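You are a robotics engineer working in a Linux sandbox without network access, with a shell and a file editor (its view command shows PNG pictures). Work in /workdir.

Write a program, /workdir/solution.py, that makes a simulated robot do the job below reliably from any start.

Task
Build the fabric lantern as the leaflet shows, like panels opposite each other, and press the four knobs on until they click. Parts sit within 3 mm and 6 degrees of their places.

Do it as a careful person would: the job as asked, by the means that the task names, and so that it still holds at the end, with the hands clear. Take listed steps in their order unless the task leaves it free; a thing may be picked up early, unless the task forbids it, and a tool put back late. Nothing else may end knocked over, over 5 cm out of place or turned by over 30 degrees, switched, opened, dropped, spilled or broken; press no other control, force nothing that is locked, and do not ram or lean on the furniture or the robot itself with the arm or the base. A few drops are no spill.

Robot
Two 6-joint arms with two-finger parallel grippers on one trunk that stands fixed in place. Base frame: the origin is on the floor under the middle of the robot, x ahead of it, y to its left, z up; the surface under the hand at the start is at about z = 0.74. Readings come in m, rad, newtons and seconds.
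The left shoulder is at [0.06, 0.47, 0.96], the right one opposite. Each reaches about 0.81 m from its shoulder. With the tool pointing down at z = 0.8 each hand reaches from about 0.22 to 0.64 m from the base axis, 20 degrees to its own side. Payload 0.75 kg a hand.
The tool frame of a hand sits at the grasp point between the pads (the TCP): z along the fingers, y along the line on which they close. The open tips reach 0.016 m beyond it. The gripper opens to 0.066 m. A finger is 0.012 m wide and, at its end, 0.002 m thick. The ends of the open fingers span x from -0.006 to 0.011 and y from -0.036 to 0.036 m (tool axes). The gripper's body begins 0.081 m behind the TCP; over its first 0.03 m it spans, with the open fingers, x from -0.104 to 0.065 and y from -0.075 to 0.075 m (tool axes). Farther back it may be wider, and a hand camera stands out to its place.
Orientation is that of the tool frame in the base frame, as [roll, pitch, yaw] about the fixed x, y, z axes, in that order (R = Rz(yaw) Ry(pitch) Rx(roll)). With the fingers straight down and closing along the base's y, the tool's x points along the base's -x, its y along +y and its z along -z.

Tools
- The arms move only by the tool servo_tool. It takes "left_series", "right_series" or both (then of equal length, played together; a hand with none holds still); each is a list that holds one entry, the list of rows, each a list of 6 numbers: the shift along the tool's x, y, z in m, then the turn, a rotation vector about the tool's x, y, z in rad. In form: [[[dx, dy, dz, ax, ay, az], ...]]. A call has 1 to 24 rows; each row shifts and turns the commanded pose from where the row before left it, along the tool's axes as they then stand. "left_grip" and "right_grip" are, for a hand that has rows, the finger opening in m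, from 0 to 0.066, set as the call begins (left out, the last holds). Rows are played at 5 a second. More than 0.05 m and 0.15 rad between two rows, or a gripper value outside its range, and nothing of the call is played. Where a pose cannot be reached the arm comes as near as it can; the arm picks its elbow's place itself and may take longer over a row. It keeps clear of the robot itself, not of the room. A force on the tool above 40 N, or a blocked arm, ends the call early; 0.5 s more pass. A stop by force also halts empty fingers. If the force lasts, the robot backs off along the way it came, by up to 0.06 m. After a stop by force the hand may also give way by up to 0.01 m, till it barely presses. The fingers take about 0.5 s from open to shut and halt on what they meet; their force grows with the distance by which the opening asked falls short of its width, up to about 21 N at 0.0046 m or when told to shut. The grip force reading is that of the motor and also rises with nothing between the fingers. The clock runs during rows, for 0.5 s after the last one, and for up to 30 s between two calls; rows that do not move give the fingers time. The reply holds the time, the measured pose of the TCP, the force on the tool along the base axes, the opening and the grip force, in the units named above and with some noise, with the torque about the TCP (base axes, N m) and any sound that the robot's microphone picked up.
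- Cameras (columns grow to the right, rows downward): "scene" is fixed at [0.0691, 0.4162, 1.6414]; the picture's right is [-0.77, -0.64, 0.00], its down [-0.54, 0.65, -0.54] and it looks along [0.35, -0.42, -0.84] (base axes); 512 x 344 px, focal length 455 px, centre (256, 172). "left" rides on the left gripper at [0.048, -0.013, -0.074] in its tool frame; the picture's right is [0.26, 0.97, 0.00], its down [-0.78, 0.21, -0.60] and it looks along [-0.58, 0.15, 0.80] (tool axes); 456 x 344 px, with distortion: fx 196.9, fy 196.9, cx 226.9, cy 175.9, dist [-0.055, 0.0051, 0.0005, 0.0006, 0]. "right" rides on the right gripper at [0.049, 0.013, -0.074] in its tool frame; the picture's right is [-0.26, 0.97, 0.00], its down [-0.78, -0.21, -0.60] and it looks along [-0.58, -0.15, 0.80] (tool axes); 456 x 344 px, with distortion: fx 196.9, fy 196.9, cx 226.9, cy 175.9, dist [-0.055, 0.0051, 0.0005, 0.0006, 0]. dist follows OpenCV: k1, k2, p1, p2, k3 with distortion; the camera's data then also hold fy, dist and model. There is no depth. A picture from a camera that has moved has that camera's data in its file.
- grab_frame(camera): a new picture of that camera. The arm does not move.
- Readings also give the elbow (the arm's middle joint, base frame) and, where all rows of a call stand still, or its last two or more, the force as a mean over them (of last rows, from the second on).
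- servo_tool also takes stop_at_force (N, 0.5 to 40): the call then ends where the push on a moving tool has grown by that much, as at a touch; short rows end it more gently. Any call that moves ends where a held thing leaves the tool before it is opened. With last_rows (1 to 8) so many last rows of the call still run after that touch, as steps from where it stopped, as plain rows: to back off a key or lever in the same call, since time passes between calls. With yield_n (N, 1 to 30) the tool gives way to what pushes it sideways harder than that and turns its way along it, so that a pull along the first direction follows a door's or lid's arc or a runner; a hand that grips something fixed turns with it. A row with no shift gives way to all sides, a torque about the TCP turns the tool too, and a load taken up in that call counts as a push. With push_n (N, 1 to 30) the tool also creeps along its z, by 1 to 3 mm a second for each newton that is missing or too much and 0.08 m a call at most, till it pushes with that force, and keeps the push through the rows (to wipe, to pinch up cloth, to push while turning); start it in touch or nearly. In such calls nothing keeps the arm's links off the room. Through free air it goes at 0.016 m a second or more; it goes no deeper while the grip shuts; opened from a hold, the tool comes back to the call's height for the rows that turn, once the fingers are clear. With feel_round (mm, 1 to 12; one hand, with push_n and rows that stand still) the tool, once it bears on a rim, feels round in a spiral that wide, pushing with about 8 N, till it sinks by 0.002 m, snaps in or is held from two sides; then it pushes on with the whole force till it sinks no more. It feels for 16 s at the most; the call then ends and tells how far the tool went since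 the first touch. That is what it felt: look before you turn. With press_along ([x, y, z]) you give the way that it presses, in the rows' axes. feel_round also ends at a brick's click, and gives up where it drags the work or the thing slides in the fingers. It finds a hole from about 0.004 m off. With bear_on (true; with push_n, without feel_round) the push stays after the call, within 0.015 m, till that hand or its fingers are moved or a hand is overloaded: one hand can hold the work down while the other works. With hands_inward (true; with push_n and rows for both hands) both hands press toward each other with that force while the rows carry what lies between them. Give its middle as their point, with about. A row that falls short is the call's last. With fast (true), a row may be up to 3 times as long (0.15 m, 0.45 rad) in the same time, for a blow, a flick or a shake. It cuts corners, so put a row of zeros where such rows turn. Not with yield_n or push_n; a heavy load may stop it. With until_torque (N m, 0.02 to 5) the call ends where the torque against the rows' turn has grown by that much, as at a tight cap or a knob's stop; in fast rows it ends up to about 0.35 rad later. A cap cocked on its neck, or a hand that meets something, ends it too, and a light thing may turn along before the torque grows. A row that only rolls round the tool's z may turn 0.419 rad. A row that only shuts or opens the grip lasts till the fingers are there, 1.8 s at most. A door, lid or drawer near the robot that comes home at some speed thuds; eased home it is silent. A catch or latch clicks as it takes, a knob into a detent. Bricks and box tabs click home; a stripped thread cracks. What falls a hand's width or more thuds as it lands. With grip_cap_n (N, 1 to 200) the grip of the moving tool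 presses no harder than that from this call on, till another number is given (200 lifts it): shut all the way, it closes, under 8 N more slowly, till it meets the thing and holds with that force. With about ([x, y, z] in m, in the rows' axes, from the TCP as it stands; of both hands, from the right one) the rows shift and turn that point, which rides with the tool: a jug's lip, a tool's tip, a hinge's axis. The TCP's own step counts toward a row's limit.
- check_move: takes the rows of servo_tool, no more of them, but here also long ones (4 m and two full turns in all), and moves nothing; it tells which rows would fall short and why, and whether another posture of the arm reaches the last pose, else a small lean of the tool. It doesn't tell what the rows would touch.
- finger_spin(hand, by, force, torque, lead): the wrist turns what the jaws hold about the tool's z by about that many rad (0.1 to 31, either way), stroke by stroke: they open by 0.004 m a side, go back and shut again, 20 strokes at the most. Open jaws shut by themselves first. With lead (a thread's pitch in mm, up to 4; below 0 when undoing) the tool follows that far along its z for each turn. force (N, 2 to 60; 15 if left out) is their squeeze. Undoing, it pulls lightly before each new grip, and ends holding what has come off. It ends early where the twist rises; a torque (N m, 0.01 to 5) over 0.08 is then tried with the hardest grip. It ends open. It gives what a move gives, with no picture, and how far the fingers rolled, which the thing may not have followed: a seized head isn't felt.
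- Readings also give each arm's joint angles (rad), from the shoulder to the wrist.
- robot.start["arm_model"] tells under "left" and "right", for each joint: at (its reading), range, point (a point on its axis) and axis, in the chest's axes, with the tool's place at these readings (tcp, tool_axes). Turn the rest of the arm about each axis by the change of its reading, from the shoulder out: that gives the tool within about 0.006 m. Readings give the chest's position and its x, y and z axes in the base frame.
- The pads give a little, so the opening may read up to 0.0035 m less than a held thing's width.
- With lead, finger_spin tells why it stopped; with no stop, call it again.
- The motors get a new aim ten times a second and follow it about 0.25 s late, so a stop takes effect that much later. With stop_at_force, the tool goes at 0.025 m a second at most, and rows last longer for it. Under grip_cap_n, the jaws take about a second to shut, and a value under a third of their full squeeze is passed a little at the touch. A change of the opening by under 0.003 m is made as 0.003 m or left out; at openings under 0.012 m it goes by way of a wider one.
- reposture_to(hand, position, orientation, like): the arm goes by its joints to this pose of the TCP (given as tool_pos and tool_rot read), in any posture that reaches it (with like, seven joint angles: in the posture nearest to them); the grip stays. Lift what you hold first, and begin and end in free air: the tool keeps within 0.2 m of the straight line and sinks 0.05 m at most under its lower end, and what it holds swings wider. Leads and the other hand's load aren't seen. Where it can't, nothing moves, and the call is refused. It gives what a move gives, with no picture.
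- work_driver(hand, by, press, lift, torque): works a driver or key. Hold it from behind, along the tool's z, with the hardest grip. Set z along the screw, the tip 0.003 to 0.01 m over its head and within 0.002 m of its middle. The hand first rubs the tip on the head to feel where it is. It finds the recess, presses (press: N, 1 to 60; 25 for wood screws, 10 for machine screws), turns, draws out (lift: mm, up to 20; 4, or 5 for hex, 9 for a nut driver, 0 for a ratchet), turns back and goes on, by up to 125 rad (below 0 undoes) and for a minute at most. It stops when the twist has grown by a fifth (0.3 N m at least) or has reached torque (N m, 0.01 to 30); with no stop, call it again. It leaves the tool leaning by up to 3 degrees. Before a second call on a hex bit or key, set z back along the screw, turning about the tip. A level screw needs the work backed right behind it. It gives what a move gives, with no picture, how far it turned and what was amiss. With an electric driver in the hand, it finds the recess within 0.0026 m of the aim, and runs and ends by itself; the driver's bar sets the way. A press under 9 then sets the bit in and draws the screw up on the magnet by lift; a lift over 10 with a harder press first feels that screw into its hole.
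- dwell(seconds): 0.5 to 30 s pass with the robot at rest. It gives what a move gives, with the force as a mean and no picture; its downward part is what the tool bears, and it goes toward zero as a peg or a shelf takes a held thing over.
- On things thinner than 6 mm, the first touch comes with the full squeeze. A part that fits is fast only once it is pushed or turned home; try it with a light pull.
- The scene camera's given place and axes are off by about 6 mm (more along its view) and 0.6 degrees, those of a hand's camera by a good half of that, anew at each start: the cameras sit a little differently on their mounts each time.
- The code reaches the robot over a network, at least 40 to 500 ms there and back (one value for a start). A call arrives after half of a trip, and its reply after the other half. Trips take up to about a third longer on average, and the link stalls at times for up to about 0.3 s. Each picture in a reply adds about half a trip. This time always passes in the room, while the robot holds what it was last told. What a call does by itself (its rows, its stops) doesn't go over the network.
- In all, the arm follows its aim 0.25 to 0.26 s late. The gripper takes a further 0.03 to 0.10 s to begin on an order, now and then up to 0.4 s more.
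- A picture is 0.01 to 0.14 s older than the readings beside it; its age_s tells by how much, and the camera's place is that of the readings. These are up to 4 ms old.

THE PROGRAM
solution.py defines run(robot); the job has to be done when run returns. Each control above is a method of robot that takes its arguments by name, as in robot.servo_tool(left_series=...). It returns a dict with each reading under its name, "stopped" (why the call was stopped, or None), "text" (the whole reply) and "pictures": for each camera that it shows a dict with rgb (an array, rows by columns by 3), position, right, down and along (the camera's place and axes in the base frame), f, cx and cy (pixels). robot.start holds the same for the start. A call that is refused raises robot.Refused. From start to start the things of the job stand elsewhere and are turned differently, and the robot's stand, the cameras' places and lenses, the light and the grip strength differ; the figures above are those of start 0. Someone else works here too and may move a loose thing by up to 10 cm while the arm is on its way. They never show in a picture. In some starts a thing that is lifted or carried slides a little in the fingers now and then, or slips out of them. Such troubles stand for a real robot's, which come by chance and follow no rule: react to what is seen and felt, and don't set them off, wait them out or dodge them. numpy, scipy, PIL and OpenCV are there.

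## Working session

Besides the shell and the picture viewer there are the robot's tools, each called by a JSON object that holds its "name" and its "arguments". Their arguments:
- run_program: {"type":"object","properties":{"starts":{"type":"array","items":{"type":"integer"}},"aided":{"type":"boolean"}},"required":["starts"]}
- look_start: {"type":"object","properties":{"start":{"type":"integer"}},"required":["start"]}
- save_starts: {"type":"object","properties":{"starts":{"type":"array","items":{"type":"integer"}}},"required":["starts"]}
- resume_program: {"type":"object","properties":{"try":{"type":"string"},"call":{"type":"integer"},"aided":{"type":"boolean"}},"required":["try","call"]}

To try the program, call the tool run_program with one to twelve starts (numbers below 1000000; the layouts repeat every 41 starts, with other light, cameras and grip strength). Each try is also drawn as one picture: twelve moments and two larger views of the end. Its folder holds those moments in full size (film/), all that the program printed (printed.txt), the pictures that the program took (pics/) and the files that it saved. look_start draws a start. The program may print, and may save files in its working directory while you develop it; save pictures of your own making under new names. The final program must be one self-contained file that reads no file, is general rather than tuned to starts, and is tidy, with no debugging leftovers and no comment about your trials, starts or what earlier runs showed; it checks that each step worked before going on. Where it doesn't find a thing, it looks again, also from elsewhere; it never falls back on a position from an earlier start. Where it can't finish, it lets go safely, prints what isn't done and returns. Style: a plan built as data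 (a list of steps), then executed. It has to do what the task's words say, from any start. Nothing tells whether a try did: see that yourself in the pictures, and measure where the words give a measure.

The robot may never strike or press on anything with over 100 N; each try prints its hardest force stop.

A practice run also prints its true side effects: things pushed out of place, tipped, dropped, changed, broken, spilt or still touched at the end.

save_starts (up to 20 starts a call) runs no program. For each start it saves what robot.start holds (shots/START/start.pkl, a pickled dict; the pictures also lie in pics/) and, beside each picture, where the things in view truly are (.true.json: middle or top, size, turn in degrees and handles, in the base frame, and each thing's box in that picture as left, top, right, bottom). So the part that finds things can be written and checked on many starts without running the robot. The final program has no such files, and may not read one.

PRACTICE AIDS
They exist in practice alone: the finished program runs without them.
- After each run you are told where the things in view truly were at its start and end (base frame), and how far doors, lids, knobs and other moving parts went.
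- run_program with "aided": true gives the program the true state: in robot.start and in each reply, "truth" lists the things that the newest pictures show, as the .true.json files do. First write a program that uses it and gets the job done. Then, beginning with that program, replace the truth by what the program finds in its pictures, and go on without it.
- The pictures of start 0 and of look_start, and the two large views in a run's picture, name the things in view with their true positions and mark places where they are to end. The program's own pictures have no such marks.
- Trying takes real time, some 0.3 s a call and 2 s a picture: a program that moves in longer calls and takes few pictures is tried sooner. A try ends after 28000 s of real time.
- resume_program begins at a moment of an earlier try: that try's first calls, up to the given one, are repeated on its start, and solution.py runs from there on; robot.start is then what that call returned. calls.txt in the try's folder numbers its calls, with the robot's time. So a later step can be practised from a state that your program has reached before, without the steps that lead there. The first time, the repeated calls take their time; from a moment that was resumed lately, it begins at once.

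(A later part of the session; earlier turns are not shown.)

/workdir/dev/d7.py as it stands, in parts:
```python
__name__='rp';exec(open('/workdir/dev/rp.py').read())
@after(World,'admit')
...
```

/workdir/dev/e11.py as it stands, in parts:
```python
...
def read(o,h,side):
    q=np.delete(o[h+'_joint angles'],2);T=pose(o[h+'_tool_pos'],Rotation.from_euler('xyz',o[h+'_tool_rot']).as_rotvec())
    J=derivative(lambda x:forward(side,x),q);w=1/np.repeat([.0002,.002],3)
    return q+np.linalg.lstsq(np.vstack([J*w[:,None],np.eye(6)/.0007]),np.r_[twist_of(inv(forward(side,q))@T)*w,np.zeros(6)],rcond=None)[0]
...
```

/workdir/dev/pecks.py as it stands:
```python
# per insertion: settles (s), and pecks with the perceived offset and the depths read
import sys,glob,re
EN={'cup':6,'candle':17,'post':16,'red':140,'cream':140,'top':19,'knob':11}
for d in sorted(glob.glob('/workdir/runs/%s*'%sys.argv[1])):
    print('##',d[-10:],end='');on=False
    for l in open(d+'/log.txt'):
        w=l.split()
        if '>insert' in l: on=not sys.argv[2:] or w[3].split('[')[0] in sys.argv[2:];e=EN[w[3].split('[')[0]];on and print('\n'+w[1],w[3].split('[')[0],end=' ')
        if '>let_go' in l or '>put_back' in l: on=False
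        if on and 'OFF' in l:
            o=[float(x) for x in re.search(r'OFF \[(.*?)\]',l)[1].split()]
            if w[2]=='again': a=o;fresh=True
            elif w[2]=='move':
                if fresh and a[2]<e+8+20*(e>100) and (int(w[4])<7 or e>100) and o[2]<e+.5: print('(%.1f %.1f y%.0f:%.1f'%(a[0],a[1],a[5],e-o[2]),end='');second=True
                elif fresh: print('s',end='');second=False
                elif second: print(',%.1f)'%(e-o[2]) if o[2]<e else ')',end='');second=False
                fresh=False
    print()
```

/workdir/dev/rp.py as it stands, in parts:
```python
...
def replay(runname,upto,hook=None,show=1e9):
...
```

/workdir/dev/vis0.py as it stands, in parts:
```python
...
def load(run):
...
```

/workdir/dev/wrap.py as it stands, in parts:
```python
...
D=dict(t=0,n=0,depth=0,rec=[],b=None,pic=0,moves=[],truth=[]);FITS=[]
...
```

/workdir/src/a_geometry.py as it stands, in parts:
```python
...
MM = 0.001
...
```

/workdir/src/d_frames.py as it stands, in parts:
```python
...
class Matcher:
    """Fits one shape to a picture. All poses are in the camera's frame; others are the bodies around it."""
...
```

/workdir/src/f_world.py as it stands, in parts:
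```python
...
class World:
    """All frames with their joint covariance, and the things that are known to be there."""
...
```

```bash
cd /workdir && cat src/f_world.py dev/wrap.py dev/build.sh dev/ed.py
```

```text
# ------------------------------------------------------------------------------------------------- world

class World:
    """All frames with their joint covariance, and the things that are known to be there."""

    def __init__(self):
        self.covariance = np.zeros((0, 0))
        self.frames, self.things, self.arms = [], [], []
        self.templates = [Template(kind, np.eye(4)) for kind in KIT]
        self.unseen = np.ones(len(CELLS))
        self.is_table, self.is_paper = np.zeros((2, len(CELLS)), bool)
        self.leaflet, self.brink_votes = CELLS[:0], np.zeros(len(BRINK))
        self.looks = 0

    def allot(self, frame, deviation):
        slot = slice(len(self.covariance), len(self.covariance) + len(deviation))
        self.covariance = np.pad(self.covariance, (0, len(deviation)))
        self.covariance[slot, slot] = np.diag(np.square(deviation))
        self.frames.append(frame)
        return slot

    def fade(self, frame, keep):
        self.covariance[frame.slot] *= keep
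        self.covariance[:, frame.slot] *= keep

    def add(self, kind, parent, local, deviation, about=None):
        thing = Thing(self, kind, parent, local, np.zeros(6))
        thing.loosen(deviation, about)
        self.things.append(thing)
        return thing

    def forget(self, thing):
        """Gives a thing up as lost; the search for it will begin around its last place."""
        self.things = [other for other in self.things if not other.rides_on(thing)]
        self.unseen = np.maximum(self.unseen, 0.1 + np.exp(-(norm((CELLS - thing.middle)[:, :2], axis=1) / 0.13) ** 2))

    def all(self, *kinds):
        return [thing for thing in self.things if thing.kind in kinds]

    def bodies(self, *leave_out):
        return [thing.body for thing in self.things if not any(map(thing.rides_on, leave_out))]

    def relation(self, frame, viewer):
        """The frame's pose as the viewer has it, that pose's slopes by the state, and its covariance."""
        H = adjoint(inv(frame.pose)) @ (frame.motion() - viewer.motion())
        return inv(viewer.pose) @ frame.pose, H, H @ self.covariance @ H.T

    def absorb(self, frame, camera, match):
        """The Kalman update for a measured pose of the frame in the camera."""
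        floor = np.diag(np.repeat([0.0005 * norm(match.pose[:3, 3]), 0.001], 3) ** 2)
        information = np.linalg.solve(np.eye(6) + match.information @ floor, match.information)
        total = np.zeros(len(self.covariance))
        for _ in range(3):
            X, H, S = self.relation(frame, camera)
            gain = self.covariance @ H.T @ np.linalg.solve(np.eye(6) + information @ S, information)
            change = gain @ (twist_of(inv(X) @ match.pose) + H @ total) - total
            total += change
            for each in self.frames:
                each.correct(change[each.slot])
            if abs(change).max() < 0.004:
                break
        self.covariance -= gain @ (H @ self.covariance)
        self.covariance = (self.covariance + self.covariance.T) / 2

    def scene(self, arm, leave_out=None):
        """All that the arm's camera may see."""
        return [t.body for t in self.things if t is not leave_out] + arm.bodies()[:1] + arm.other.bodies()

    def matcher(self, arm, picture, kind, leave_out=None, riders=()):
        back = inv(arm.camera.pose)
        return Matcher(picture, kind, [Body(k, back @ T) for k, T in self.scene(arm, leave_out)], riders)

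    def track(self, arm, picture, thing):
        """Measures a known thing anew, or counts a miss where it should show and does not."""
        if thing.kind in PANELS and not thing.identified:
            self.read_fabric(arm, picture, thing)
        X, _, S = self.relation(thing, arm.camera)
        matcher = self.matcher(arm, picture, thing.kind, thing)
        searches = 3 if thing.holder else 1
        match = matcher.fit(X, S, searches)
        if match is None or match.count < 6:
            return
        if match.quality < 0.8 and not thing.seat:
            play, about = thing.play(6, 0.07)
            A = adjoint(inv(thing.pose) @ about) * play
            wider = matcher.fit(X, S + A @ A.T, searches)
            gain = (wider.quality - match.quality) * min(wider.count, match.count)
            if wider.quality > max(0.75, match.quality + 0.15) and gain > 4 and wider.share > 0.3 and wider.colour > 0.4:
                thing.loosen(play, about)
                match = wider
        if match.quality > 0.6 + 0.2 * (match.share < 0.3) and match.colour > 0.2:
            self.absorb(thing, arm.camera, match)
            thing.seen, thing.sightings, thing.misses = self.looks, thing.sightings + 1, 0
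            if thing.kind is POST and not thing.identified:
                self.read_grooves(arm, picture, thing)
        elif match.share > 0.5 and match.colour < 0.35:
            there, _, gone = matcher.likeness(X)
            thing.misses += 2 if gone > there + 0.5 else 0.5 if there < 0.4 else 0.2

    def read_fabric(self, arm, picture, panel):
        panel.clues += fabric_clue(picture, arm.camera.pose, self.scene(arm), panel.pose)
        if abs(panel.clues[0]) > 0.2:
            panel.kind = RED_PANEL if panel.clues[0] > 0 else CREAM_PANEL
        panel.identified = abs(panel.clues[0]) > 0.9

    def read_grooves(self, arm, picture, post):
        clues = post.clues + groove_clues(picture, arm.camera.pose, self.scene(arm), post.pose)
        turns = max(range(4), key=lambda k: np.roll(clues, -k) @ [1, 1, -1, -1])
        post.rename_sides(turn_z(turns * QUARTER))
        post.clues = np.roll(clues, -turns)
        post.identified = min(post.clues[:2] - post.clues[2:]) > 0

    def unexplained(self, arm, picture):
        """A mask of the pixels that show nothing known."""
        grid = np.dstack(np.meshgrid(*(np.arange(1.5, size, 4) for size in picture.size)))
        near = cast(self.matcher(arm, picture, None).others, picture.rays(grid.reshape(-1, 2)))[0]
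        free = cv2.resize(np.uint8(near == 0).reshape(grid.shape[:2]), picture.size, interpolation=cv2.INTER_NEAREST)
        return cv2.erode(free, np.ones((3, 3)))

    def admit(self, arm, picture, kind, T):
        """Adds a thing near the guessed pose if the picture bears it out."""
        deviation = spread(3 + 0.06 * kind.radius / MM, 0.1, 0.001, 0.1 * (kind.folds > 0 or tilt(T) > 0.5))
        about = pose(apply(T, kind.middle))
        A, H = adjoint(inv(T) @ about) * deviation, adjoint(inv(T)) @ arm.camera.motion()
        matcher = self.matcher(arm, picture, kind, riders=RIDERS.get(kind, ()))
        X = inv(arm.camera.pose) @ T
        S = H @ self.covariance @ H.T + 100 * A @ A.T
        sideways = matcher.slopes(X, np.array([kind.middle] * 2), np.eye(2))
        held = np.vstack([sideways / norm(sideways @ A, axis=1)[:, None], 10 * adjoint(T)[5]])
        S -= S @ held.T @ np.linalg.solve(np.eye(3) + held @ S @ held.T, held @ S)
        match = matcher.fit(X, (S + S.T) / 2)
        if match is None or match.colour < 0.7 or match.share < 0.5:
            return False
        within, around, _ = matcher.likeness(match.pose)
        if within + match.colour < 1.6 + 0.1 * (kind in RIDERS) or around < 0.65:
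            return False
        if any(gap(Body(kind, T), t.body, 0) < -8 * MM or norm(t.middle - about[:3, 3]) < 0.018 for t in self.things):
            return False
        thing = self.add(kind, None, T, 10 * deviation * [1, 1, 0.1, 0.1, 0.1, 0.5], about)
        self.absorb(thing, arm.camera, match)
        thing.seen, thing.sightings = self.looks, 1
        for rider, local in RIDERS.get(kind, ()):
            lean = [0, 0, 0, 0.05 * (rider in PANELS), 0, 0]
            self.add(rider, thing, local, spread(1.2, 0.3, 0.004, 0.02) + lean)
        return True

    def discover(self, arm, picture):
        free = None
        for template in self.templates:
            missing = KIT.get(template.kind, 4) - len(self.all(template.kind))
            if missing > 0:
                free = self.unexplained(arm, picture) if free is None else free
                for T in template.guesses(picture, arm.camera.pose, free, missing + 2):
                    if missing and self.admit(arm, picture, template.kind, T):
                        missing, free = missing - 1, None

    def observe(self, arm, picture):
        self.looks += 1
        if arm.opening > 15 * MM:
            X, _, S = self.relation(arm.hand, arm.camera)
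            match = Matcher(picture, finger_shapes(FINGER_EDGES, arm.opening, False), []).fit(X, S)
            if match and match.colour > 0.4:
                arm.finger_looks += 1
                self.absorb(arm.hand, arm.camera, match._replace(information=match.information / arm.finger_looks))
        eye = arm.camera.pose[:3, 3]
        for thing in sorted(self.things, key=lambda t: norm(t.middle - eye) / t.kind.radius):
            self.track(arm, picture, thing)
        for thing in self.things:
            built_in = any(part.seat and part.rides_on(thing) for part in self.things)
            in_rack = thing.kind in RIDERS or thing.parent
            patience = min(1 + 2 * thing.sightings, 6) if in_rack else min(thing.sightings, 2)
            if thing.misses >= patience and not built_in and not thing.holder:
                self.forget(thing)
        self.discover(arm, picture)
        self.map_table(arm, picture)

    def map_table(self, arm, picture):
        pixels, shows = in_view(picture, arm.camera.pose, self.scene(arm), BRINK.reshape(-1, 3))
        votes = (sample(picture.cues[GREEN], pixels) - 0.3) * shows / cdist(BRINK.reshape(-1, 3), [arm.camera.pose[:3, 3]])[:, 0] ** 2
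        self.brink_votes = 0.95 * self.brink_votes + votes.reshape(len(BRINK), -1).sum(1)
        pixels, shows = in_view(picture, arm.camera.pose, self.scene(arm), CELLS)
        self.unseen *= 1 - shows * sharpness(arm.camera.pose[:3, 3], CELLS)
        self.is_table |= shows & (sample(picture.cues[GREEN], pixels) > 0.8)
        self.is_paper |= shows & (sample(picture.cues[WHITE], pixels) > 0.7)
        paper = np.uint8(self.is_paper & ~self.is_table & (CELLS[:, 0] > 0.55)).reshape(GRID.shape[:2])
        self.leaflet = GRID[cv2.morphologyEx(paper, cv2.MORPH_OPEN, np.ones((1, 3))) > 0]

    @property
    def table_edge(self):
        """The x at which the table begins."""
        return BRINK[np.cumsum(self.brink_votes - 1e-6).argmin(), 0, 0]


def sharpness(eye, cells):
    """The chance that a small thing on these cells of the table is noticed from the eye."""
    return np.clip(2.2 - 4 * norm(cells - eye, axis=1), 0, 0.75)


class Room:
    """What a moving arm has to keep clear of: bodies, the robot's stand, a floor and the leaning leaflet."""

    def __init__(self, world, bodies, floor=TABLE):
        self.bodies, self.floor, self.leaflet = [*bodies, Body(STAND, on_table(0, 0))], floor, world.leaflet[:, :2]
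        self.middles = np.array([apply(T, kind.middle) for kind, T in self.bodies])
        self.radii = np.array([kind.radius for kind, _ in self.bodies])

    def clearance(self, body, enough):
        points = apply(body.pose, body.kind.points)
        enough = min(enough, points[:, 2].min() - self.floor)
        feet = points[:, :2] - np.outer(points[:, 2] - TABLE, [0.55, 0])
        enough = min(enough, cdist(feet[feet[:, 0] > 0.53], self.leaflet).min(initial=1) - 0.015)
        distances = norm(self.middles - apply(body.pose, body.kind.middle), axis=1) - self.radii - body.kind.radius
        for number in np.flatnonzero(distances < max(enough, 0)):
            enough = gap(body, self.bodies[number], enough)
        return enough


# ==== dev wrapper ====
import pickle,sys,time,os,traceback
np.set_printoptions(suppress=True,linewidth=220,precision=1)
D=dict(t=0,n=0,depth=0,rec=[],b=None,pic=0,moves=[],truth=[]);FITS=[]
def log(*a): print('%6.1f c%d'%(D['t'],D['n']),' '*D['depth'],*a,flush=True)
def strip(o): return {k:({h:{a:b for a,b in d.items() if a!='rgb'} for h,d in v.items()} if k=='pictures' and v else v) for k,v in o.items()}
class Rec:
    def __init__(s,robot): s.r=robot;s.start=robot.start;s.Refused=robot.Refused;D['rec'].append(('start',{},robot.start))
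    def __getattr__(s,n):
        def f(**k):
            o=getattr(s.r,n)(**k);D['n']+=1;D['t']=o.get('t',D['t']);D['rec'].append((n,k,strip(o)));D['last']=o
            if o.get('truth'): D['truth']=o['truth']
            for line in o['text'].split('\n'):
                if any(x in line.lower() for x in('click','thud','sound','out of reach','stopped','heard','microphone','left the')): log('TEXT',line[:260])
            if o.get('stopped'): log('STOPPED',o['stopped'])
            return o
        return f
def short(x):
    if isinstance(x,Thing): return x.kind.name+str((x.middle*1e3).round())
    if isinstance(x,Carry): return '%s %s cost %.1f lean %.0f goal %s'%(short(x.thing),x.arm.name,x.cost,180-np.degrees(tilt(x.grasp)),(x.goal.pose[:3,3]*1e3).round())
    if isinstance(x,(Arm,Kind)): return x.name
    if isinstance(x,Seat): return x.kind.name+str(x.local[:3,3]*1e3)
    if isinstance(x,(int,float,str,bool)): return str(x)
    return ''
def trace(c,*names):
    for n in names:
        if not hasattr(c,n): continue
        def mk(n,f,static):
            def g(*a,**k):
                log('>'+n,*[short(x) for x in a]);D['depth']+=1
                try: return f(*a,**k)
                finally: D['depth']-=1
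            return staticmethod(g) if static else g
        setattr(c,n,mk(n,getattr(c,n),isinstance(c.__dict__[n],staticmethod)))
def after(c,n):
    def deco(h):
        f=getattr(c,n)
        setattr(c,n,lambda *a,**k:h(f,*a,**k))
    return deco
def offs():
    if 'ins' not in D: return ''
    th,base,local=D['ins'];return 'OFF %s'%(twist_of(inv(base.pose@local)@th.pose)*1e3)
@after(Builder,'__init__')
def _(f,s,*a): D['b']=s;f(s,*a)
@after(Builder,'insert')
def _(f,s,th,base,local,*a,**k): D['ins']=th,base,local;return f(s,th,base,local,*a,**k)
@after(Builder,'place')
def _(f,s,*a):
    try: return f(s,*a)
    finally: D.pop('ins',0)
@after(Matcher,'refine')
def _(f,s,*a):
    m=f(s,*a);s.all.append((m,s.last));return m
@after(Matcher,'fit')
def _(f,s,*a,**k):
    s.all=[];m=f(s,*a,**k)
    if m: o,ok=next(l for x,l in s.all if x is m);FITS.append((s.kind,m,o,ok*o.weights.sum()/o.weights>.6,s.picture.project(apply(m.pose,o.points))))
    return m
def overlay(rgb,fits,s=2):
    im=cv2.resize((255*(rgb[...,::-1]/255.)**.75).astype('u1'),None,fx=s,fy=s,interpolation=cv2.INTER_CUBIC)
    for k,m,o,f,px in fits:
        for u,ok,mat in zip(px,f,o.materials):
            cv2.circle(im,tuple(int(round(x)) for x in((u+.5)*s-.5)),1,((255,255,0) if mat==LIGHT else (0,255,0)) if ok else (255,0,255),-1)
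        cv2.putText(im,'%s %.2f'%(k.name[:3],m.quality),tuple(int(x) for x in px.mean(0)*s),0,.45,(0,255,255))
    return im
@after(World,'track')
def _(f,s,arm,p,th):
    n=len(FITS);f(s,arm,p,th)
    if FITS[n:]:
        best=max(FITS[n:],key=lambda x:x[1].quality);D['shown'].append(best)
        D['q'].append('%s%s%s:%s'%('*'*bool(th.holder),th.kind.name[:3] if 'rack' not in th.kind.name else 'RK','' if th.seen==s.looks else '!','/'.join('%.0f'%(100*x[1].quality) for x in FITS[n:])))
@after(World,'admit')
def _(f,s,*a):
    n=len(s.things);r=f(s,*a)
    if r: log('FOUND',short(s.things[n]),'tilt %.0f'%np.degrees(tilt(s.things[n].pose)));D['shown'].append(FITS[-1])
    return r
@after(Arm,'see')
def _(f,s,d):
    FITS.clear();D['q']=[];D['shown']=[];f(s,d)
    log('look',s.name[0],offs(),' '.join(D['q']))
    if not D.get('quiet'): cv2.imwrite('o%04d%s.jpg'%(D['n'],s.name[0]),overlay(d['rgb'],D['shown']),[1,88])
@after(Builder,'look_at_load')
def _(f,s,*a):
    f(s,*a)
    if 'ins' in D: log('again',offs(),*D['q'][-2:])
@after(Arm,'send')
def _(f,s,rows,**k):
    q0=s.q
    try: f(s,rows,**k)
    finally:
        o=D['last'];log('move',s.name[0],len(rows),(s.hand.pose@GRIP_POINT)[:3,3]*1e3,'F',np.array(o[s.name+'_wrist_force']),'open %.1f'%(s.opening*1e3),offs() if s.held else '')
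@after(Arm,'drive')
def _(f,s,corners,pace,learning,**k):
    st=([s.q]+list(corners))[-2];f(s,corners,pace,learning,**k)
    D['moves'].append((s.side,st,corners[-1],s.command,s.q,learning==0,pace,s.held and s.held.kind.name,D['n'],s.way,learning))
trace(Builder,'scan','examine','survey','seize','let_go','set_aside','put_back','carry_over','bring_base','clear_work_space','fit','insert','press','withdraw','post_watcher')
trace(Arm,'park','push','take_command','drop');trace(World,'forget')
def shared():
    S={k:v for k,v in globals().items() if isinstance(v,(Kind,type)) and getattr(v,'__module__',None)==Kind.__module__}
    S.update({'seat %s %s'%(a.kind.name,(a.local.round(3)+0.).tolist()):a for st in ALL for a in st.arguments if isinstance(a,Seat)});return S
def dump(b,name):
    ids={id(v):k for k,v in shared().items()};ids[id(b.world.templates)]='templates'
    class P(pickle.Pickler):
        def persistent_id(s,o):
            if isinstance(o,Rec): return 'robot'
            if isinstance(o,np.ndarray) and o.dtype==np.float32 and o.size>1e5: return 'none'
            return ids.get(id(o))
    P(open(name,'wb')).dump(b)
def undump(name,robot):
    S=shared();S.update(robot=robot,none=None,templates=World().templates)
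    class U(pickle.Unpickler):
        def persistent_load(s,k): return S[k]
    D['b']=U(open(name,'rb')).load();return D['b']
ALL=list(PLAN);_co=carry_out
def carry_out(b,step):
    log('=====',step.text);dump(b,'ck%d.pkl'%D['n']);return _co(b,step)
def resume(runname,call,first,last=None):
    i=lambda t:next(k for k,s in enumerate(ALL) if t in s.text)
    PLAN[:]=ALL[i(first):i(last)+1]+ALL[-1:] if last else ALL[i(first):]
    def init(s,r): s.__dict__=undump('/workdir/runs/%s/ck%d.pkl'%(runname,call),r).__dict__;D['b']=s;D['n']=call
    Builder.__init__=init
_run=run
def run(robot):
    out=sys.stdout;sys.stdout=open('log.txt','w');t=time.time()
    try: _run(Rec(robot))
    except Exception: traceback.print_exc(file=sys.stdout)
    finally:
        log('real %.0f cpu %.0f'%(time.time()-t,time.process_time()));pickle.dump((D['rec'],D['moves']),open('rec2.pkl','wb'));sys.stdout=out
#!/bin/sh
# build.sh [final | python snippet to append]
cd /workdir
if [ "$1" = final ]; then cat src/*.py | grep -v 'self.last = ' > solution.py; else { cat src/*.py; } | sed 's/Builder\.\([a-z_]*\)\([,)]\)/(lambda *a: Builder.\1(*a))\2/' > solution.py; cat dev/wrap.py >> solution.py; echo "$1" >> solution.py; fi
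python -c "import solution" && wc -l solution.py
def sub(f,a,b,end=None):
    f='/workdir/'+f;s=open(f).read();assert s.count(a)==1,(s.count(a),a);i=s.index(a);j=(len(s) if end=='EOF' else s.index(end,i+1)) if end else i+len(a)
    open(f,'w').write(s[:i]+b+s[j:])
A,B,C,D,E,F,G,H,I,J=['src/'+n+'.py' for n in 'a_geometry b_shapes c_picture d_frames e_finding f_world g_arm h_planning i_builder j_plan'.split()]
```

```bash
cd /workdir && python dev/pecks.py 021 post 2>&1 | tail -12 | cut -c1-200; cat dev/rp.py
```

```text
## 021_start6
c149 post ss(-0.6 0.8 y-1:2.7,7.2)
c182 post s(0.7 0.1 y-2:3.1,9.0)
c208 post ssssssss(0.2 0.1 y1:0.4)sss(-1.6 -1.0 y-1:3.3,7.9)
c288 post sssssssss(0.6 -0.7 y-2:3.2,8.6)
## 021_start7
c150 post s(-0.2 -0.6 y4:-0.1)s(0.2 1.2 y-1:-0.1)sss(-1.5 0.4 y8:0.0)s(-1.1 -1.7 y2:-0.2)sss(0.2 -1.5 y1:-0.1)s(-0.5 1.6 y0:0.9)s(-2.4 0.2 y4:4.2,8.5)
c249 post s(-0.0 -0.1 y1:0.8)ssssss(0.4 -1.1 y3:0.6)ss(-2.6 0.2 y-1:0.4)sss(-2.0 -1.5 y-2:4.1,8.7)
c340 post ss
c357 post sssssss(-0.6 0.7 y-3:3.4,8.1)
c444 post ssss
c473 post sssssssssssss
# replay of a recorded run through the current filter code:  rp.py RUN upto [show_from] ; keeps overlays in /tmp/rp/
import glob
for _f in sorted(glob.glob('/workdir/src/*.py')): exec(compile(open(_f).read(),_f,'exec'))
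exec(open('/workdir/dev/wrap.py').read())
import re,json
NM={'lantern base':BASE,'brass candle cup':CUP,'battery candle':CANDLE,'grooved post':POST,'red lantern panel':RED_PANEL,'cream lantern panel':CREAM_PANEL,'lantern top frame':TOP,'red knob':KNOB,'post block':POST_RACK,'panel block':PANEL_RACK}
def true_of(th,T):
    c=[np.array(t['centre']) for t in T if NM.get(t['name']) is th.kind]
    c=min(c,key=lambda p:norm(p-th.middle)) if c else None
    return c if c is not None and norm(c-th.middle)<.035 else None
def replay(runname,upto,hook=None,show=1e9):
    global log
    d='/workdir/runs/%s/'%runname;rec=pickle.load(open(d+'rec2.pkl','rb'))[0];os.makedirs('/tmp/rp/'+runname,exist_ok=True);os.chdir('/tmp/rp/'+runname)
    ev={}
    for l in open(d+'log.txt'):
        if m:=re.match(r' *\S+ c(\d+) +(>.*|=====.*)',l): ev.setdefault(int(m[1]),[]).append(m[2])
    pics={h:[p for p in sorted(glob.glob(d+'pics/*_%s.png'%h),key=lambda p:int(p.split('/')[-1].split('_')[0]))][1:] for h in('left','right')}
    log=lambda *a:D['n']>=show and print('c%d'%D['n'],*a)
    class R: start=rec[0][2]
    Arm.take_command=lambda a:None;D['n']=0;D['quiet']=1;D.pop('ins',0);b=Builder(R);w=b.world;A={a.name:a for a in b.arms};carry=None;seat=None;slide=2;done=None;last=None
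    for n,(name,k,o) in enumerate(rec[:upto+1]):
        D['n']=n;D['quiet']=n<show
        if name=='grab_frame':
            a=A[k['camera']];p=dict(o['pictures'][a.name]);p['rgb']=cv2.imread(pics[a.name].pop(0))[...,::-1].copy()
            for x in b.arms:
                if x.held and last!='grab_frame':
                    Arm.look=lambda a:None;b.look_at_load(x,slide);slide=.1
                    if 'ins' in D: D['ins'][1].loosen(*D['ins'][1].play(.2,.002))
            if hook: hook(b,a,n,p,o,0)
            a.see(p)
            if hook: hook(b,a,n,p,o,1)
        elif n:
            for a in b.arms:
                a.read(o);g=k.get(a.name+'_grip')
                if g==0 and carry and a.opening>.002:
                    th=carry;G=inv(th.pose)@a.hand.pose
                    b.take_hold(Carry(0,th,a,min((T for c,T in HANDLING[th.kind].grasps),key=lambda T:norm(twist_of(inv(T)@G)*[9,9,9,1,1,1])),None));slide=2
                elif g and a.held:
                    th=a.held
                    if 'ins' in D: th.attach(D['ins'][1],spread(1,1.5,.015,.02*(th.kind.folds>0)));done=D['ins'];done[1].loosen(*done[1].play(.5,.005));a.held=None
                    else: th.attach(None,spread(.1,.1,.001,0),on_table(*th.pose[:2,3],heading(th.pose)));a.held=None;th.loosen(*th.play(3,.04))
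                if a.held and 'ins' in D and (inv(D['ins'][1].pose@D['ins'][2])@a.held.pose)[2,3]<(HANDLING[a.held.kind].entry+2)*MM: slide=1
        last=name
        for e in ev.get(n,[]):
            if e.startswith('====='):
                if done: done[0].attach(done[1],spread(.3,.15,.003,.025*(done[0].kind is POST)+.004),done[2]);done[0].seat=seat;done=None
                D.pop('ins',0);st=next(s for s in ALL if s.text==e[6:].strip());seat=st.arguments[0] if st.arguments else None
                if 'the cup into' in e:
                    B=w.all(BASE)[0];B.rename_sides(turn_z(QUARTER*round((-1.17-heading(B.pose))/QUARTER)))
            if m:=re.match(r'>seize +([a-z ]+)\[(.*?)\]',e): carry=min([t for t in w.things if t.kind.name==m[1]],key=lambda t:norm(t.middle*1e3-np.array(m[2].split(),float)),default=None)
            if e.startswith('>insert'):
                th=next(a.held for a in b.arms if a.held);B=w.all(BASE)[0]
                D['ins']=th,B,min(turnings(th.kind,seat.local),key=lambda T:norm(twist_of(inv(B.pose@T)@th.pose)[3:]))
    return b
if __name__=='__main__':
    E={}
    def hook(b,a,n,p,o,post):
        h=[x.held for x in b.arms if x.held]
        if post and h and 'ins' in D:
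            t,tb=true_of(h[0],o['truth']),true_of(D['ins'][1],o['truth'])
            q=[x for x in D['q'] if x[0]=='*']
            if t is not None and tb is not None: E.setdefault(h[0],[]).append((n,a.held is h[0],(h[0].middle-D['ins'][1].middle-t+tb)*1e3,q[0].split(':')[1]+'!'*('!' in q[0]) if q else '-'))
    t=time.time();b=replay(sys.argv[1],int(sys.argv[2]),hook,int(sys.argv[3]) if sys.argv[3:] else 1e9)
    for th,L in E.items():
        X=np.array([x[2] for x in L]);print(sys.argv[1][-7:],th.kind.name[:4],'c%d'%L[0][0],'n',len(L),'err',X[1:].mean(0),'max',abs(X[1:]).max(0),'own',*[x[3] for x in L if x[1]][:3],'watch',*[x[3] for x in L if not x[1]][:3])
    print('%.0f s'%(time.time()-t))
```

```bash
cd /workdir && cat dev/tr.py; python dev/tr.py 022 2>&1 | cut -c1-150 | head -50; for s in 13 14 15 23; do echo == $s; grep -n "FOUND panel\|forget.*rack\|was found" runs/022_start$s/log.txt | head -8 | cut -c1-140; done
```

```text
# changes of the true places over a run: tr.py RUN name-part [from to]
import pickle,sys,numpy as np
rec,_=pickle.load(open(f'/workdir/runs/{sys.argv[1]}/rec2.pkl','rb'));seen=[]
a,b=map(int,sys.argv[3:5]) if sys.argv[3:] else (0,1e9);tol=float(sys.argv[5]) if sys.argv[5:] else 8
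for n,(name,k,o) in enumerate(rec):
    for t in o.get('truth') or []:
        c=np.array(t['centre'])*1e3
        if a<=n<=b and sys.argv[2] in t['name'] and all(np.linalg.norm(c-s)>tol for s in seen): seen.append(c);print('c%d'%n,*c.astype(int),'t%d'%t['tilt'] if t['tilt'] else '',end='| ')
print()
Traceback (most recent call last):
  File "/workdir/dev/tr.py", line 3, in <module>
    rec,_=pickle.load(open(f'/workdir/runs/{sys.argv[1]}/rec2.pkl','rb'));seen=[]
                      ~~~~^^^^^^^^^^^^^^^^^^^^^^^^^^^^^^^^^^^^^^^^^^^^^^
FileNotFoundError: [Errno 2] No such file or directory: '/workdir/runs/022/rec2.pkl'
== 13
142:find all parts: no panel rack was found
230: 319.3 c149    FOUND panel rack[ 462. -319.  752.] tilt 0
235:find all parts: no panel rack was found
339:lay the base between the arms: no knob was found
406:lay the base between the arms: no top frame was found
== 14
142:find all parts: no panel rack was found
234:find all parts: no panel rack was found
292: 443.2 c195    FOUND panel rack[ 496. -308.  752.] tilt 0
== 15
142:find all parts: no panel rack was found
234:find all parts: no panel rack was found
326:find all parts: no panel rack was found
418:find all parts: no panel rack was found
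== 23
142:find all parts: no panel rack was found
173: 257.9 c110    FOUND panel rack[ 478. -277.  752.] tilt 0
291:lay the base between the arms: no top frame was found
348:lay the base between the arms: no top frame was found
402:lay the base between the arms: no top frame was found
```

```bash
cd /workdir && cat > dev/moved.py <<'E'
# moves of things not caused by a grasp: first sighting at a new place
import pickle,sys,glob,numpy as np
for d in sorted(glob.glob(f'/workdir/runs/{sys.argv[1]}_*')):
    rec,_=pickle.load(open(d+'/rec2.pkl','rb'));seen={};t=0;out=[];first=None;held=False
    for n,(name,k,o) in enumerate(rec):
        t=o.get('t',t)
        if name=='servo_tool' and first is None and 0 in(k.get('left_grip'),k.get('right_grip')): first=(n,t)
        for th in o.get('truth') or []:
            c=np.array(th['centre'])*1e3;L=seen.setdefault(th['name'],[])
            m=[s for s in L if np.linalg.norm(c-s[0])<12]
            if m: m[0][1]=t
            else:
                if len(L)>=(4 if th['name'] in('red knob','grooved post') else 2 if 'lantern panel' in th['name'] else 1) and abs(c[2]-L[0][0][2])<2: out.append('%s c%d t%.0f (old last seen %.0f)'%(th['name'][-6:],n,t,min(s[1] for s in L)))
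                L.append([c,t])
    print(d.split('_')[-1],'grip',first,*out[:5],sep=' | ')
E
python dev/moved.py 022; python dev/moved.py 021; cat src/e_finding.py
```

```text
start1 | grip | (53, 129.4) | n base c116 t287 (old last seen 282)
start10 | grip | (51, 116.5)
start11 | grip | (74, 179.5) | d knob c84 t208 (old last seen 142) | d knob c85 t208 (old last seen 142) | n base c122 t301 (old last seen 295) | n base c123 t305 (old last seen 295)
start12 | grip | (48, 114.1) | n base c92 t217 (old last seen 213)
start13 | grip | (165, 362.1) | n base c243 t532 (old last seen 528)
start14 | grip | (219, 508.9) | candle c213 t494 (old last seen 491) | n base c230 t534 (old last seen 530) | n base c245 t573 (old last seen 530) | d post c1061 t2180 (old last seen 710)
start15 | grip | None
start23 | grip | (130, 308.8) | d knob c140 t338 (old last seen 335) | d knob c141 t338 (old last seen 335)
start5 | grip | (71, 194.4) | n base c120 t296 (old last seen 291)
start7 | grip | (53, 146.4) | n base c88 t232 (old last seen 226) | le cup c94 t244 (old last seen 242) | d post c379 t809 (old last seen 378) | d post c906 t1829 (old last seen 378) | d post c983 t2003 (old last seen 378)
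start8 | grip | (53, 136.4) |  frame c29 t70 (old last seen 61) |  frame c30 t74 (old last seen 61) | n base c73 t185 (old last seen 180) | d post c401 t864 (old last seen 394) | d post c492 t1027 (old last seen 394)
start9 | grip | (45, 97.8) | n base c53 t118 (old last seen 112) | le cup c59 t138 (old last seen 136) | le cup c61 t144 (old last seen 136) | d post c1060 t1871 (old last seen 570) | d post c1060 t1871 (old last seen 570)
start1 | grip | (39, 90.7) | n base c71 t167 (old last seen 161) | n base c72 t172 (old last seen 161) | n base c88 t211 (old last seen 161)
start3 | grip | (43, 86.9) | n base c44 t92 (old last seen 87) | d post c158 t289 (old last seen 232) | d post c279 t475 (old last seen 232) | d post c316 t535 (old last seen 232) | d knob c514 t902 (old last seen 210)
start4 | grip | (55, 135.2) | d knob c51 t127 (old last seen 110) | n base c99 t228 (old last seen 222) | d post c167 t361 (old last seen 324) | d post c197 t420 (old last seen 324) | d post c254 t525 (old last seen 324)
start5 | grip | (41, 93.6) | d knob c51 t114 (old last seen 111) | d knob c52 t114 (old last seen 111) | n base c61 t139 (old last seen 134) | n base c62 t142 (old last seen 134) | d post c169 t355 (old last seen 313)
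start6 | grip | (39, 101.3) | n base c84 t205 (old last seen 200) | d post c167 t375 (old last seen 329) | d knob c183 t407 (old last seen 175) | d post c335 t698 (old last seen 329)
start7 | grip | (55, 124.1) | n base c90 t204 (old last seen 200) | d post c338 t658 (old last seen 327) | d post c338 t658 (old last seen 327) | d post c364 t728 (old last seen 327) | d post c373 t748 (old last seen 327)


# ---------------------------------------------------------------------------------------- finding things

KIT = {TOP: 1, BASE: 1, PANEL_RACK: 1, POST_RACK: 1, CUP: 1, CANDLE: 1, KNOB: 4}
RIDERS = {POST_RACK: [Body(POST, pose((x * MM, 0, 24 * MM))) for x in (-78, -26, 26, 78)],
          PANEL_RACK: [Body(kind, pose((x * MM, 0, 6 * MM), (0, 0, QUARTER)))
                       for kind, x in zip(2 * PANELS, (-72, -24, 24, 72))]}
AREA = np.array([[0.17, -0.66], [0.70, 0.56]])
GRID = np.array([[(x, y, TABLE) for y in np.arange(*AREA[:, 1], 0.025)] for x in np.arange(*AREA[:, 0], 0.025)])
CELLS = GRID.reshape(-1, 3)
BRINK = np.array([[(x, y, TABLE) for y in np.arange(-0.25, 0.15, 0.025)] for x in np.arange(0.2, 0.34, 0.004)])


class Template:
    """A resting shape in rough: groups of points of one material each, and a ring of table around them."""

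    def __init__(self, kind, rest):
        self.kind, self.rest = kind, rest
        steps = np.linspace(-1, 1, 40) * (kind.radius + 0.012)
        spots = np.array(list(itertools.product(steps, steps, [0]))) + apply(rest, kind.middle) * [1, 1, 0]
        near, _, material, _, rough = cast([Body(kind, up(-50) @ rest)], spots - [0, 0, 50])
        inner = spots[near > 0] + np.outer(50 - 50 / near[near > 0], [0, 0, 1])
        groups = [(m, inner[material[near > 0] == m]) for m in set(material[(near > 0) & ~rough])]
        for rider in {rider for rider, _ in RIDERS.get(kind, ())}:
            groups.append((rider.solids[-1].material, [T[:3, 3] + [0, 0, z * MM] for z in range(70, 130, 5)
                                                       for other, T in RIDERS[kind] if other is rider]))
        distance = cdist(spots[:, :2], inner[:, :2])
        ring = np.flatnonzero(abs(distance.min(1) - 0.006 - 0.04 * kind.radius) < 0.002 + 0.02 * kind.radius)
        ring = RANDOM.choice(ring, 24, replace=False)
        raised = spots[ring] + inner[distance[ring].argmin(1)] * [0, 0, 1]
        self.points = np.vstack([spots[ring], raised, *(RANDOM.choice(points, 24) for _, points in groups)])
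        self.materials = np.repeat([GREEN, GREEN, *(m for m, _ in groups)], 24)

    @staticmethod
    def placed(points, places):
        """Points of the shape when it lies at places, each given as x, y and yaw."""
        turned = (points[..., 0] + 1j * points[..., 1]) * np.exp(1j * places[..., 2])
        return np.stack(np.broadcast_arrays(turned.real + places[..., 0], turned.imag + places[..., 1],
                                            points[..., 2] + TABLE), -1)

    def score(self, picture, camera, free, places):
        pixels = picture.project(np.float32(apply(inv(camera), self.placed(self.points, places[:, None]))))
        cue, bare = picture.cue(self.materials, pixels), sample(picture.cues[GREEN], pixels)
        cue = np.where(self.materials == GREEN, cue, 0.1 + 0.7 * cue + 0.2 * (1 - bare))
        cue = np.where(picture.shows(pixels) & (sample(free, pixels) > 0), cue, 0.35).reshape(len(places), -1, 24)
        ring, groups = cue[:, :2].max(1).mean(1), cue[:, 2:].mean(2)
        inside = np.all((places[:, :2] > AREA[0]) & (places[:, :2] < AREA[1]), 1)
        return inside * ring**0.4 * groups.prod(1) ** (0.6 / groups.shape[1])

    def guesses(self, picture, camera, free, most):
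        """Poses on the table at which the shape covers free pixels of its colour, the best first."""
        material = self.kind.solids[0].material
        near_table = cv2.dilate(np.uint8(picture.cues[GREEN] > 0.6), np.ones((21, 21)))
        pixels = np.argwhere((picture.cues[material] > 0.6) & free & near_table)[:, ::-1]
        if len(pixels) < 12:
            return
        rays = picture.rays(RANDOM.choice(pixels, 2000)) @ camera[:3, :3].T
        places = np.outer(RANDOM.uniform(-np.pi, np.pi, 2000), [0, 0, 1])
        anchors = self.placed(RANDOM.choice(self.points[self.materials == material], 2000), places) - camera[:3, 3]
        places[:, :2] = (rays * (anchors[:, 2:] / np.minimum(rays[:, 2:], -1e-3)) - anchors)[:, :2]
        scores = self.score(picture, camera, free, places)
        for _ in range(most):
            if scores.max() < 0.4:
                return
            place = places[scores.argmax()]
            scores[norm((places - place)[:, :2], axis=1) < 0.025] = 0
            for width in (0.2, 0.15, 0.1, 0.06, 0.03):
                tries = place + width * RANDOM.normal(size=(100, 3)) * [self.kind.radius, self.kind.radius, 1]
                tries[0] = place
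                results = self.score(picture, camera, free, tries)
                place = tries[results > results.max() - 0.01].mean(0)
            if results.max() > 0.52:
                yield on_table(*place) @ self.rest


def groove_clues(picture, camera, bodies, T):
    """For each side of a post: +1 where a dark groove shows, -1 where the side is plain, else 0."""
    strips = MM * np.array([[9.2, y, z] for z in range(15, 136, 8) for y in np.linspace(-6, 6, 9)])
    clues = np.zeros(4)
    for side in range(4):
        pixels, shows = in_view(picture, camera, bodies, apply(T @ turn_z(side * QUARTER), strips))
        pixels = pixels.reshape(-1, 9, 2)[shows.reshape(-1, 9).all(1)]
        if len(pixels) > 4:
            across = unit(pixels[-1, 4] - pixels[0, 4])[::-1] * [1, -1]
            if abs((pixels[:, -1] - pixels[:, 0]) @ across).mean() > 5.5:
                light = sample(picture.cues[LIGHT], pixels).mean(0)
                clues[side] = np.sign(min(light[:3].max(), light[6:].max()) - light[3:6].min() - 0.13)
    return clues


def fabric_clue(picture, camera, bodies, T):
    """Up to +1 where a panel's fabric shows red, down to -1 where it shows cream."""
    spots = MM * np.array(list(itertools.product(range(-24, 25, 12), (-1, 1), range(30, 115, 14))))
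    pixels, shows = in_view(picture, camera, bodies, apply(T, spots))
    if shows.sum() < 10 or cv2.contourArea(cv2.convexHull(np.float32(pixels[shows]))) < 150:
        return 0
    return (sample(picture.cues[RED], pixels[shows]) - sample(picture.cues[CREAM], pixels[shows])).mean()
```

```bash
cd /workdir && cat > dev/d6.py <<'E'
import sys
run_,upto=sys.argv[1],int(sys.argv[2]);__name__='x'
exec(open('/workdir/dev/rp.py').read())
_l=Matcher.likeness;_f=Matcher.fit
def fit(s,X,*a,**k):
    m=_f(s,X,*a,**k)
    if s.kind is PANEL_RACK and m and 'adm' in D: print(' c%d'%D['n'],D['adm'][:2,3]*1e3,'q %.2f col %.2f share %.2f'%(m.quality,m.colour,m.share),'like %.2f %.2f'%_l(s,m.pose)[:2],[t.kind.name for t in D['b'].world.things if gap(Body(PANEL_RACK,D['adm']),t.body,0)<-8*MM])
    return m
Matcher.fit=fit
_a=World.admit
def admit(s,a,p,k,T):
    D['adm']=T;r=_a(s,a,p,k,T);D.pop('adm');return r
World.admit=admit
replay(run_,upto)
E
OMP_NUM_THREADS=1 python dev/d6.py 022_start15 40 & OMP_NUM_THREADS=1 python dev/d6.py 022_start14 40 > /tmp/b.txt; wait; echo; cat /tmp/b.txt
```

```text
Traceback (most recent call last):
  File "/workdir/dev/d6.py", line 14, in <module>
    replay(run_,upto)
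    ~~~~~~^^^^^^^^^^^
  File "<string>", line 20, in replay
  File "<string>", line 40, in <lambda>
  File "<string>", line 46, in _
  File "/workdir/src/i_builder.py", line 23, in __init__
    arm.see(robot.start["pictures"][arm.name])
    ~~~~~~~^^^^^^^^^^^^^^^^^^^^^^^^^^^^^^^^^^^
  File "<string>", line 40, in <lambda>
  File "<string>", line 81, in _
  File "/workdir/src/g_arm.py", line 113, in see
    self.world.observe(self, self.picture)
    ~~~~~~~~~~~~~~~~~~^^^^^^^^^^^^^^^^^^^^
  File "/workdir/src/f_world.py", line 176, in observe
    self.discover(arm, picture)
    ~~~~~~~~~~~~~^^^^^^^^^^^^^^
  File "/workdir/src/f_world.py", line 156, in discover
    if missing and self.admit(arm, picture, template.kind, T):
                   ~~~~~~~~~~^^^^^^^^^^^^^^^^^^^^^^^^^^^^^^^^
  File "/workdir/dev/d6.py", line 12, in admit
    D['adm']=T;r=_a(s,a,p,k,T);D.pop('adm');return r
                 ~~^^^^^^^^^^^
  File "<string>", line 40, in <lambda>
  File "<string>", line 76, in _
  File "/workdir/src/f_world.py", line 133, in admit
    match = matcher.fit(X, (S + S.T) / 2)
  File "/workdir/dev/d6.py", line 7, in fit
    if s.kind is PANEL_RACK and m and 'adm' in D: print(' c%d'%D['n'],D['adm'][:2,3]*1e3,'q %.2f col %.2f share %.2f'%(m.quality,m.colour,m.share),'like %.2f %.2f'%_l(s,m.pose)[:2],[t.kind.name for t in D['b'].world.things if gap(Body(PANEL_RACK,D['adm']),t.body,0)<-8*MM])
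                                                                                                                                                   ~~~~~~~~~~~~~~~~^~~~~~~~~~~~~~~~~
TypeError: must be real number, not list
Traceback (most recent call last):
  File "/workdir/dev/d6.py", line 14, in <module>
    replay(run_,upto)
    ~~~~~~^^^^^^^^^^^
  File "<string>", line 20, in replay
  File "<string>", line 40, in <lambda>
  File "<string>", line 46, in _
  File "/workdir/src/i_builder.py", line 23, in __init__
    arm.see(robot.start["pictures"][arm.name])
    ~~~~~~~^^^^^^^^^^^^^^^^^^^^^^^^^^^^^^^^^^^
  File "<string>", line 40, in <lambda>
  File "<string>", line 81, in _
  File "/workdir/src/g_arm.py", line 113, in see
    self.world.observe(self, self.picture)
    ~~~~~~~~~~~~~~~~~~^^^^^^^^^^^^^^^^^^^^
  File "/workdir/src/f_world.py", line 176, in observe
    self.discover(arm, picture)
    ~~~~~~~~~~~~~^^^^^^^^^^^^^^
  File "/workdir/src/f_world.py", line 156, in discover
    if missing and self.admit(arm, picture, template.kind, T):
                   ~~~~~~~~~~^^^^^^^^^^^^^^^^^^^^^^^^^^^^^^^^
  File "/workdir/dev/d6.py", line 12, in admit
    D['adm']=T;r=_a(s,a,p,k,T);D.pop('adm');return r
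                 ~~^^^^^^^^^^^
  File "<string>", line 40, in <lambda>
  File "<string>", line 76, in _
  File "/workdir/src/f_world.py", line 133, in admit
    match = matcher.fit(X, (S + S.T) / 2)
  File "/workdir/dev/d6.py", line 7, in fit
    if s.kind is PANEL_RACK and m and 'adm' in D: print(' c%d'%D['n'],D['adm'][:2,3]*1e3,'q %.2f col %.2f share %.2f'%(m.quality,m.colour,m.share),'like %.2f %.2f'%_l(s,m.pose)[:2],[t.kind.name for t in D['b'].world.things if gap(Body(PANEL_RACK,D['adm']),t.body,0)<-8*MM])
                                                                                                                                                   ~~~~~~~~~~~~~~~~^~~~~~~~~~~~~~~~~
TypeError: must be real number, not list
```

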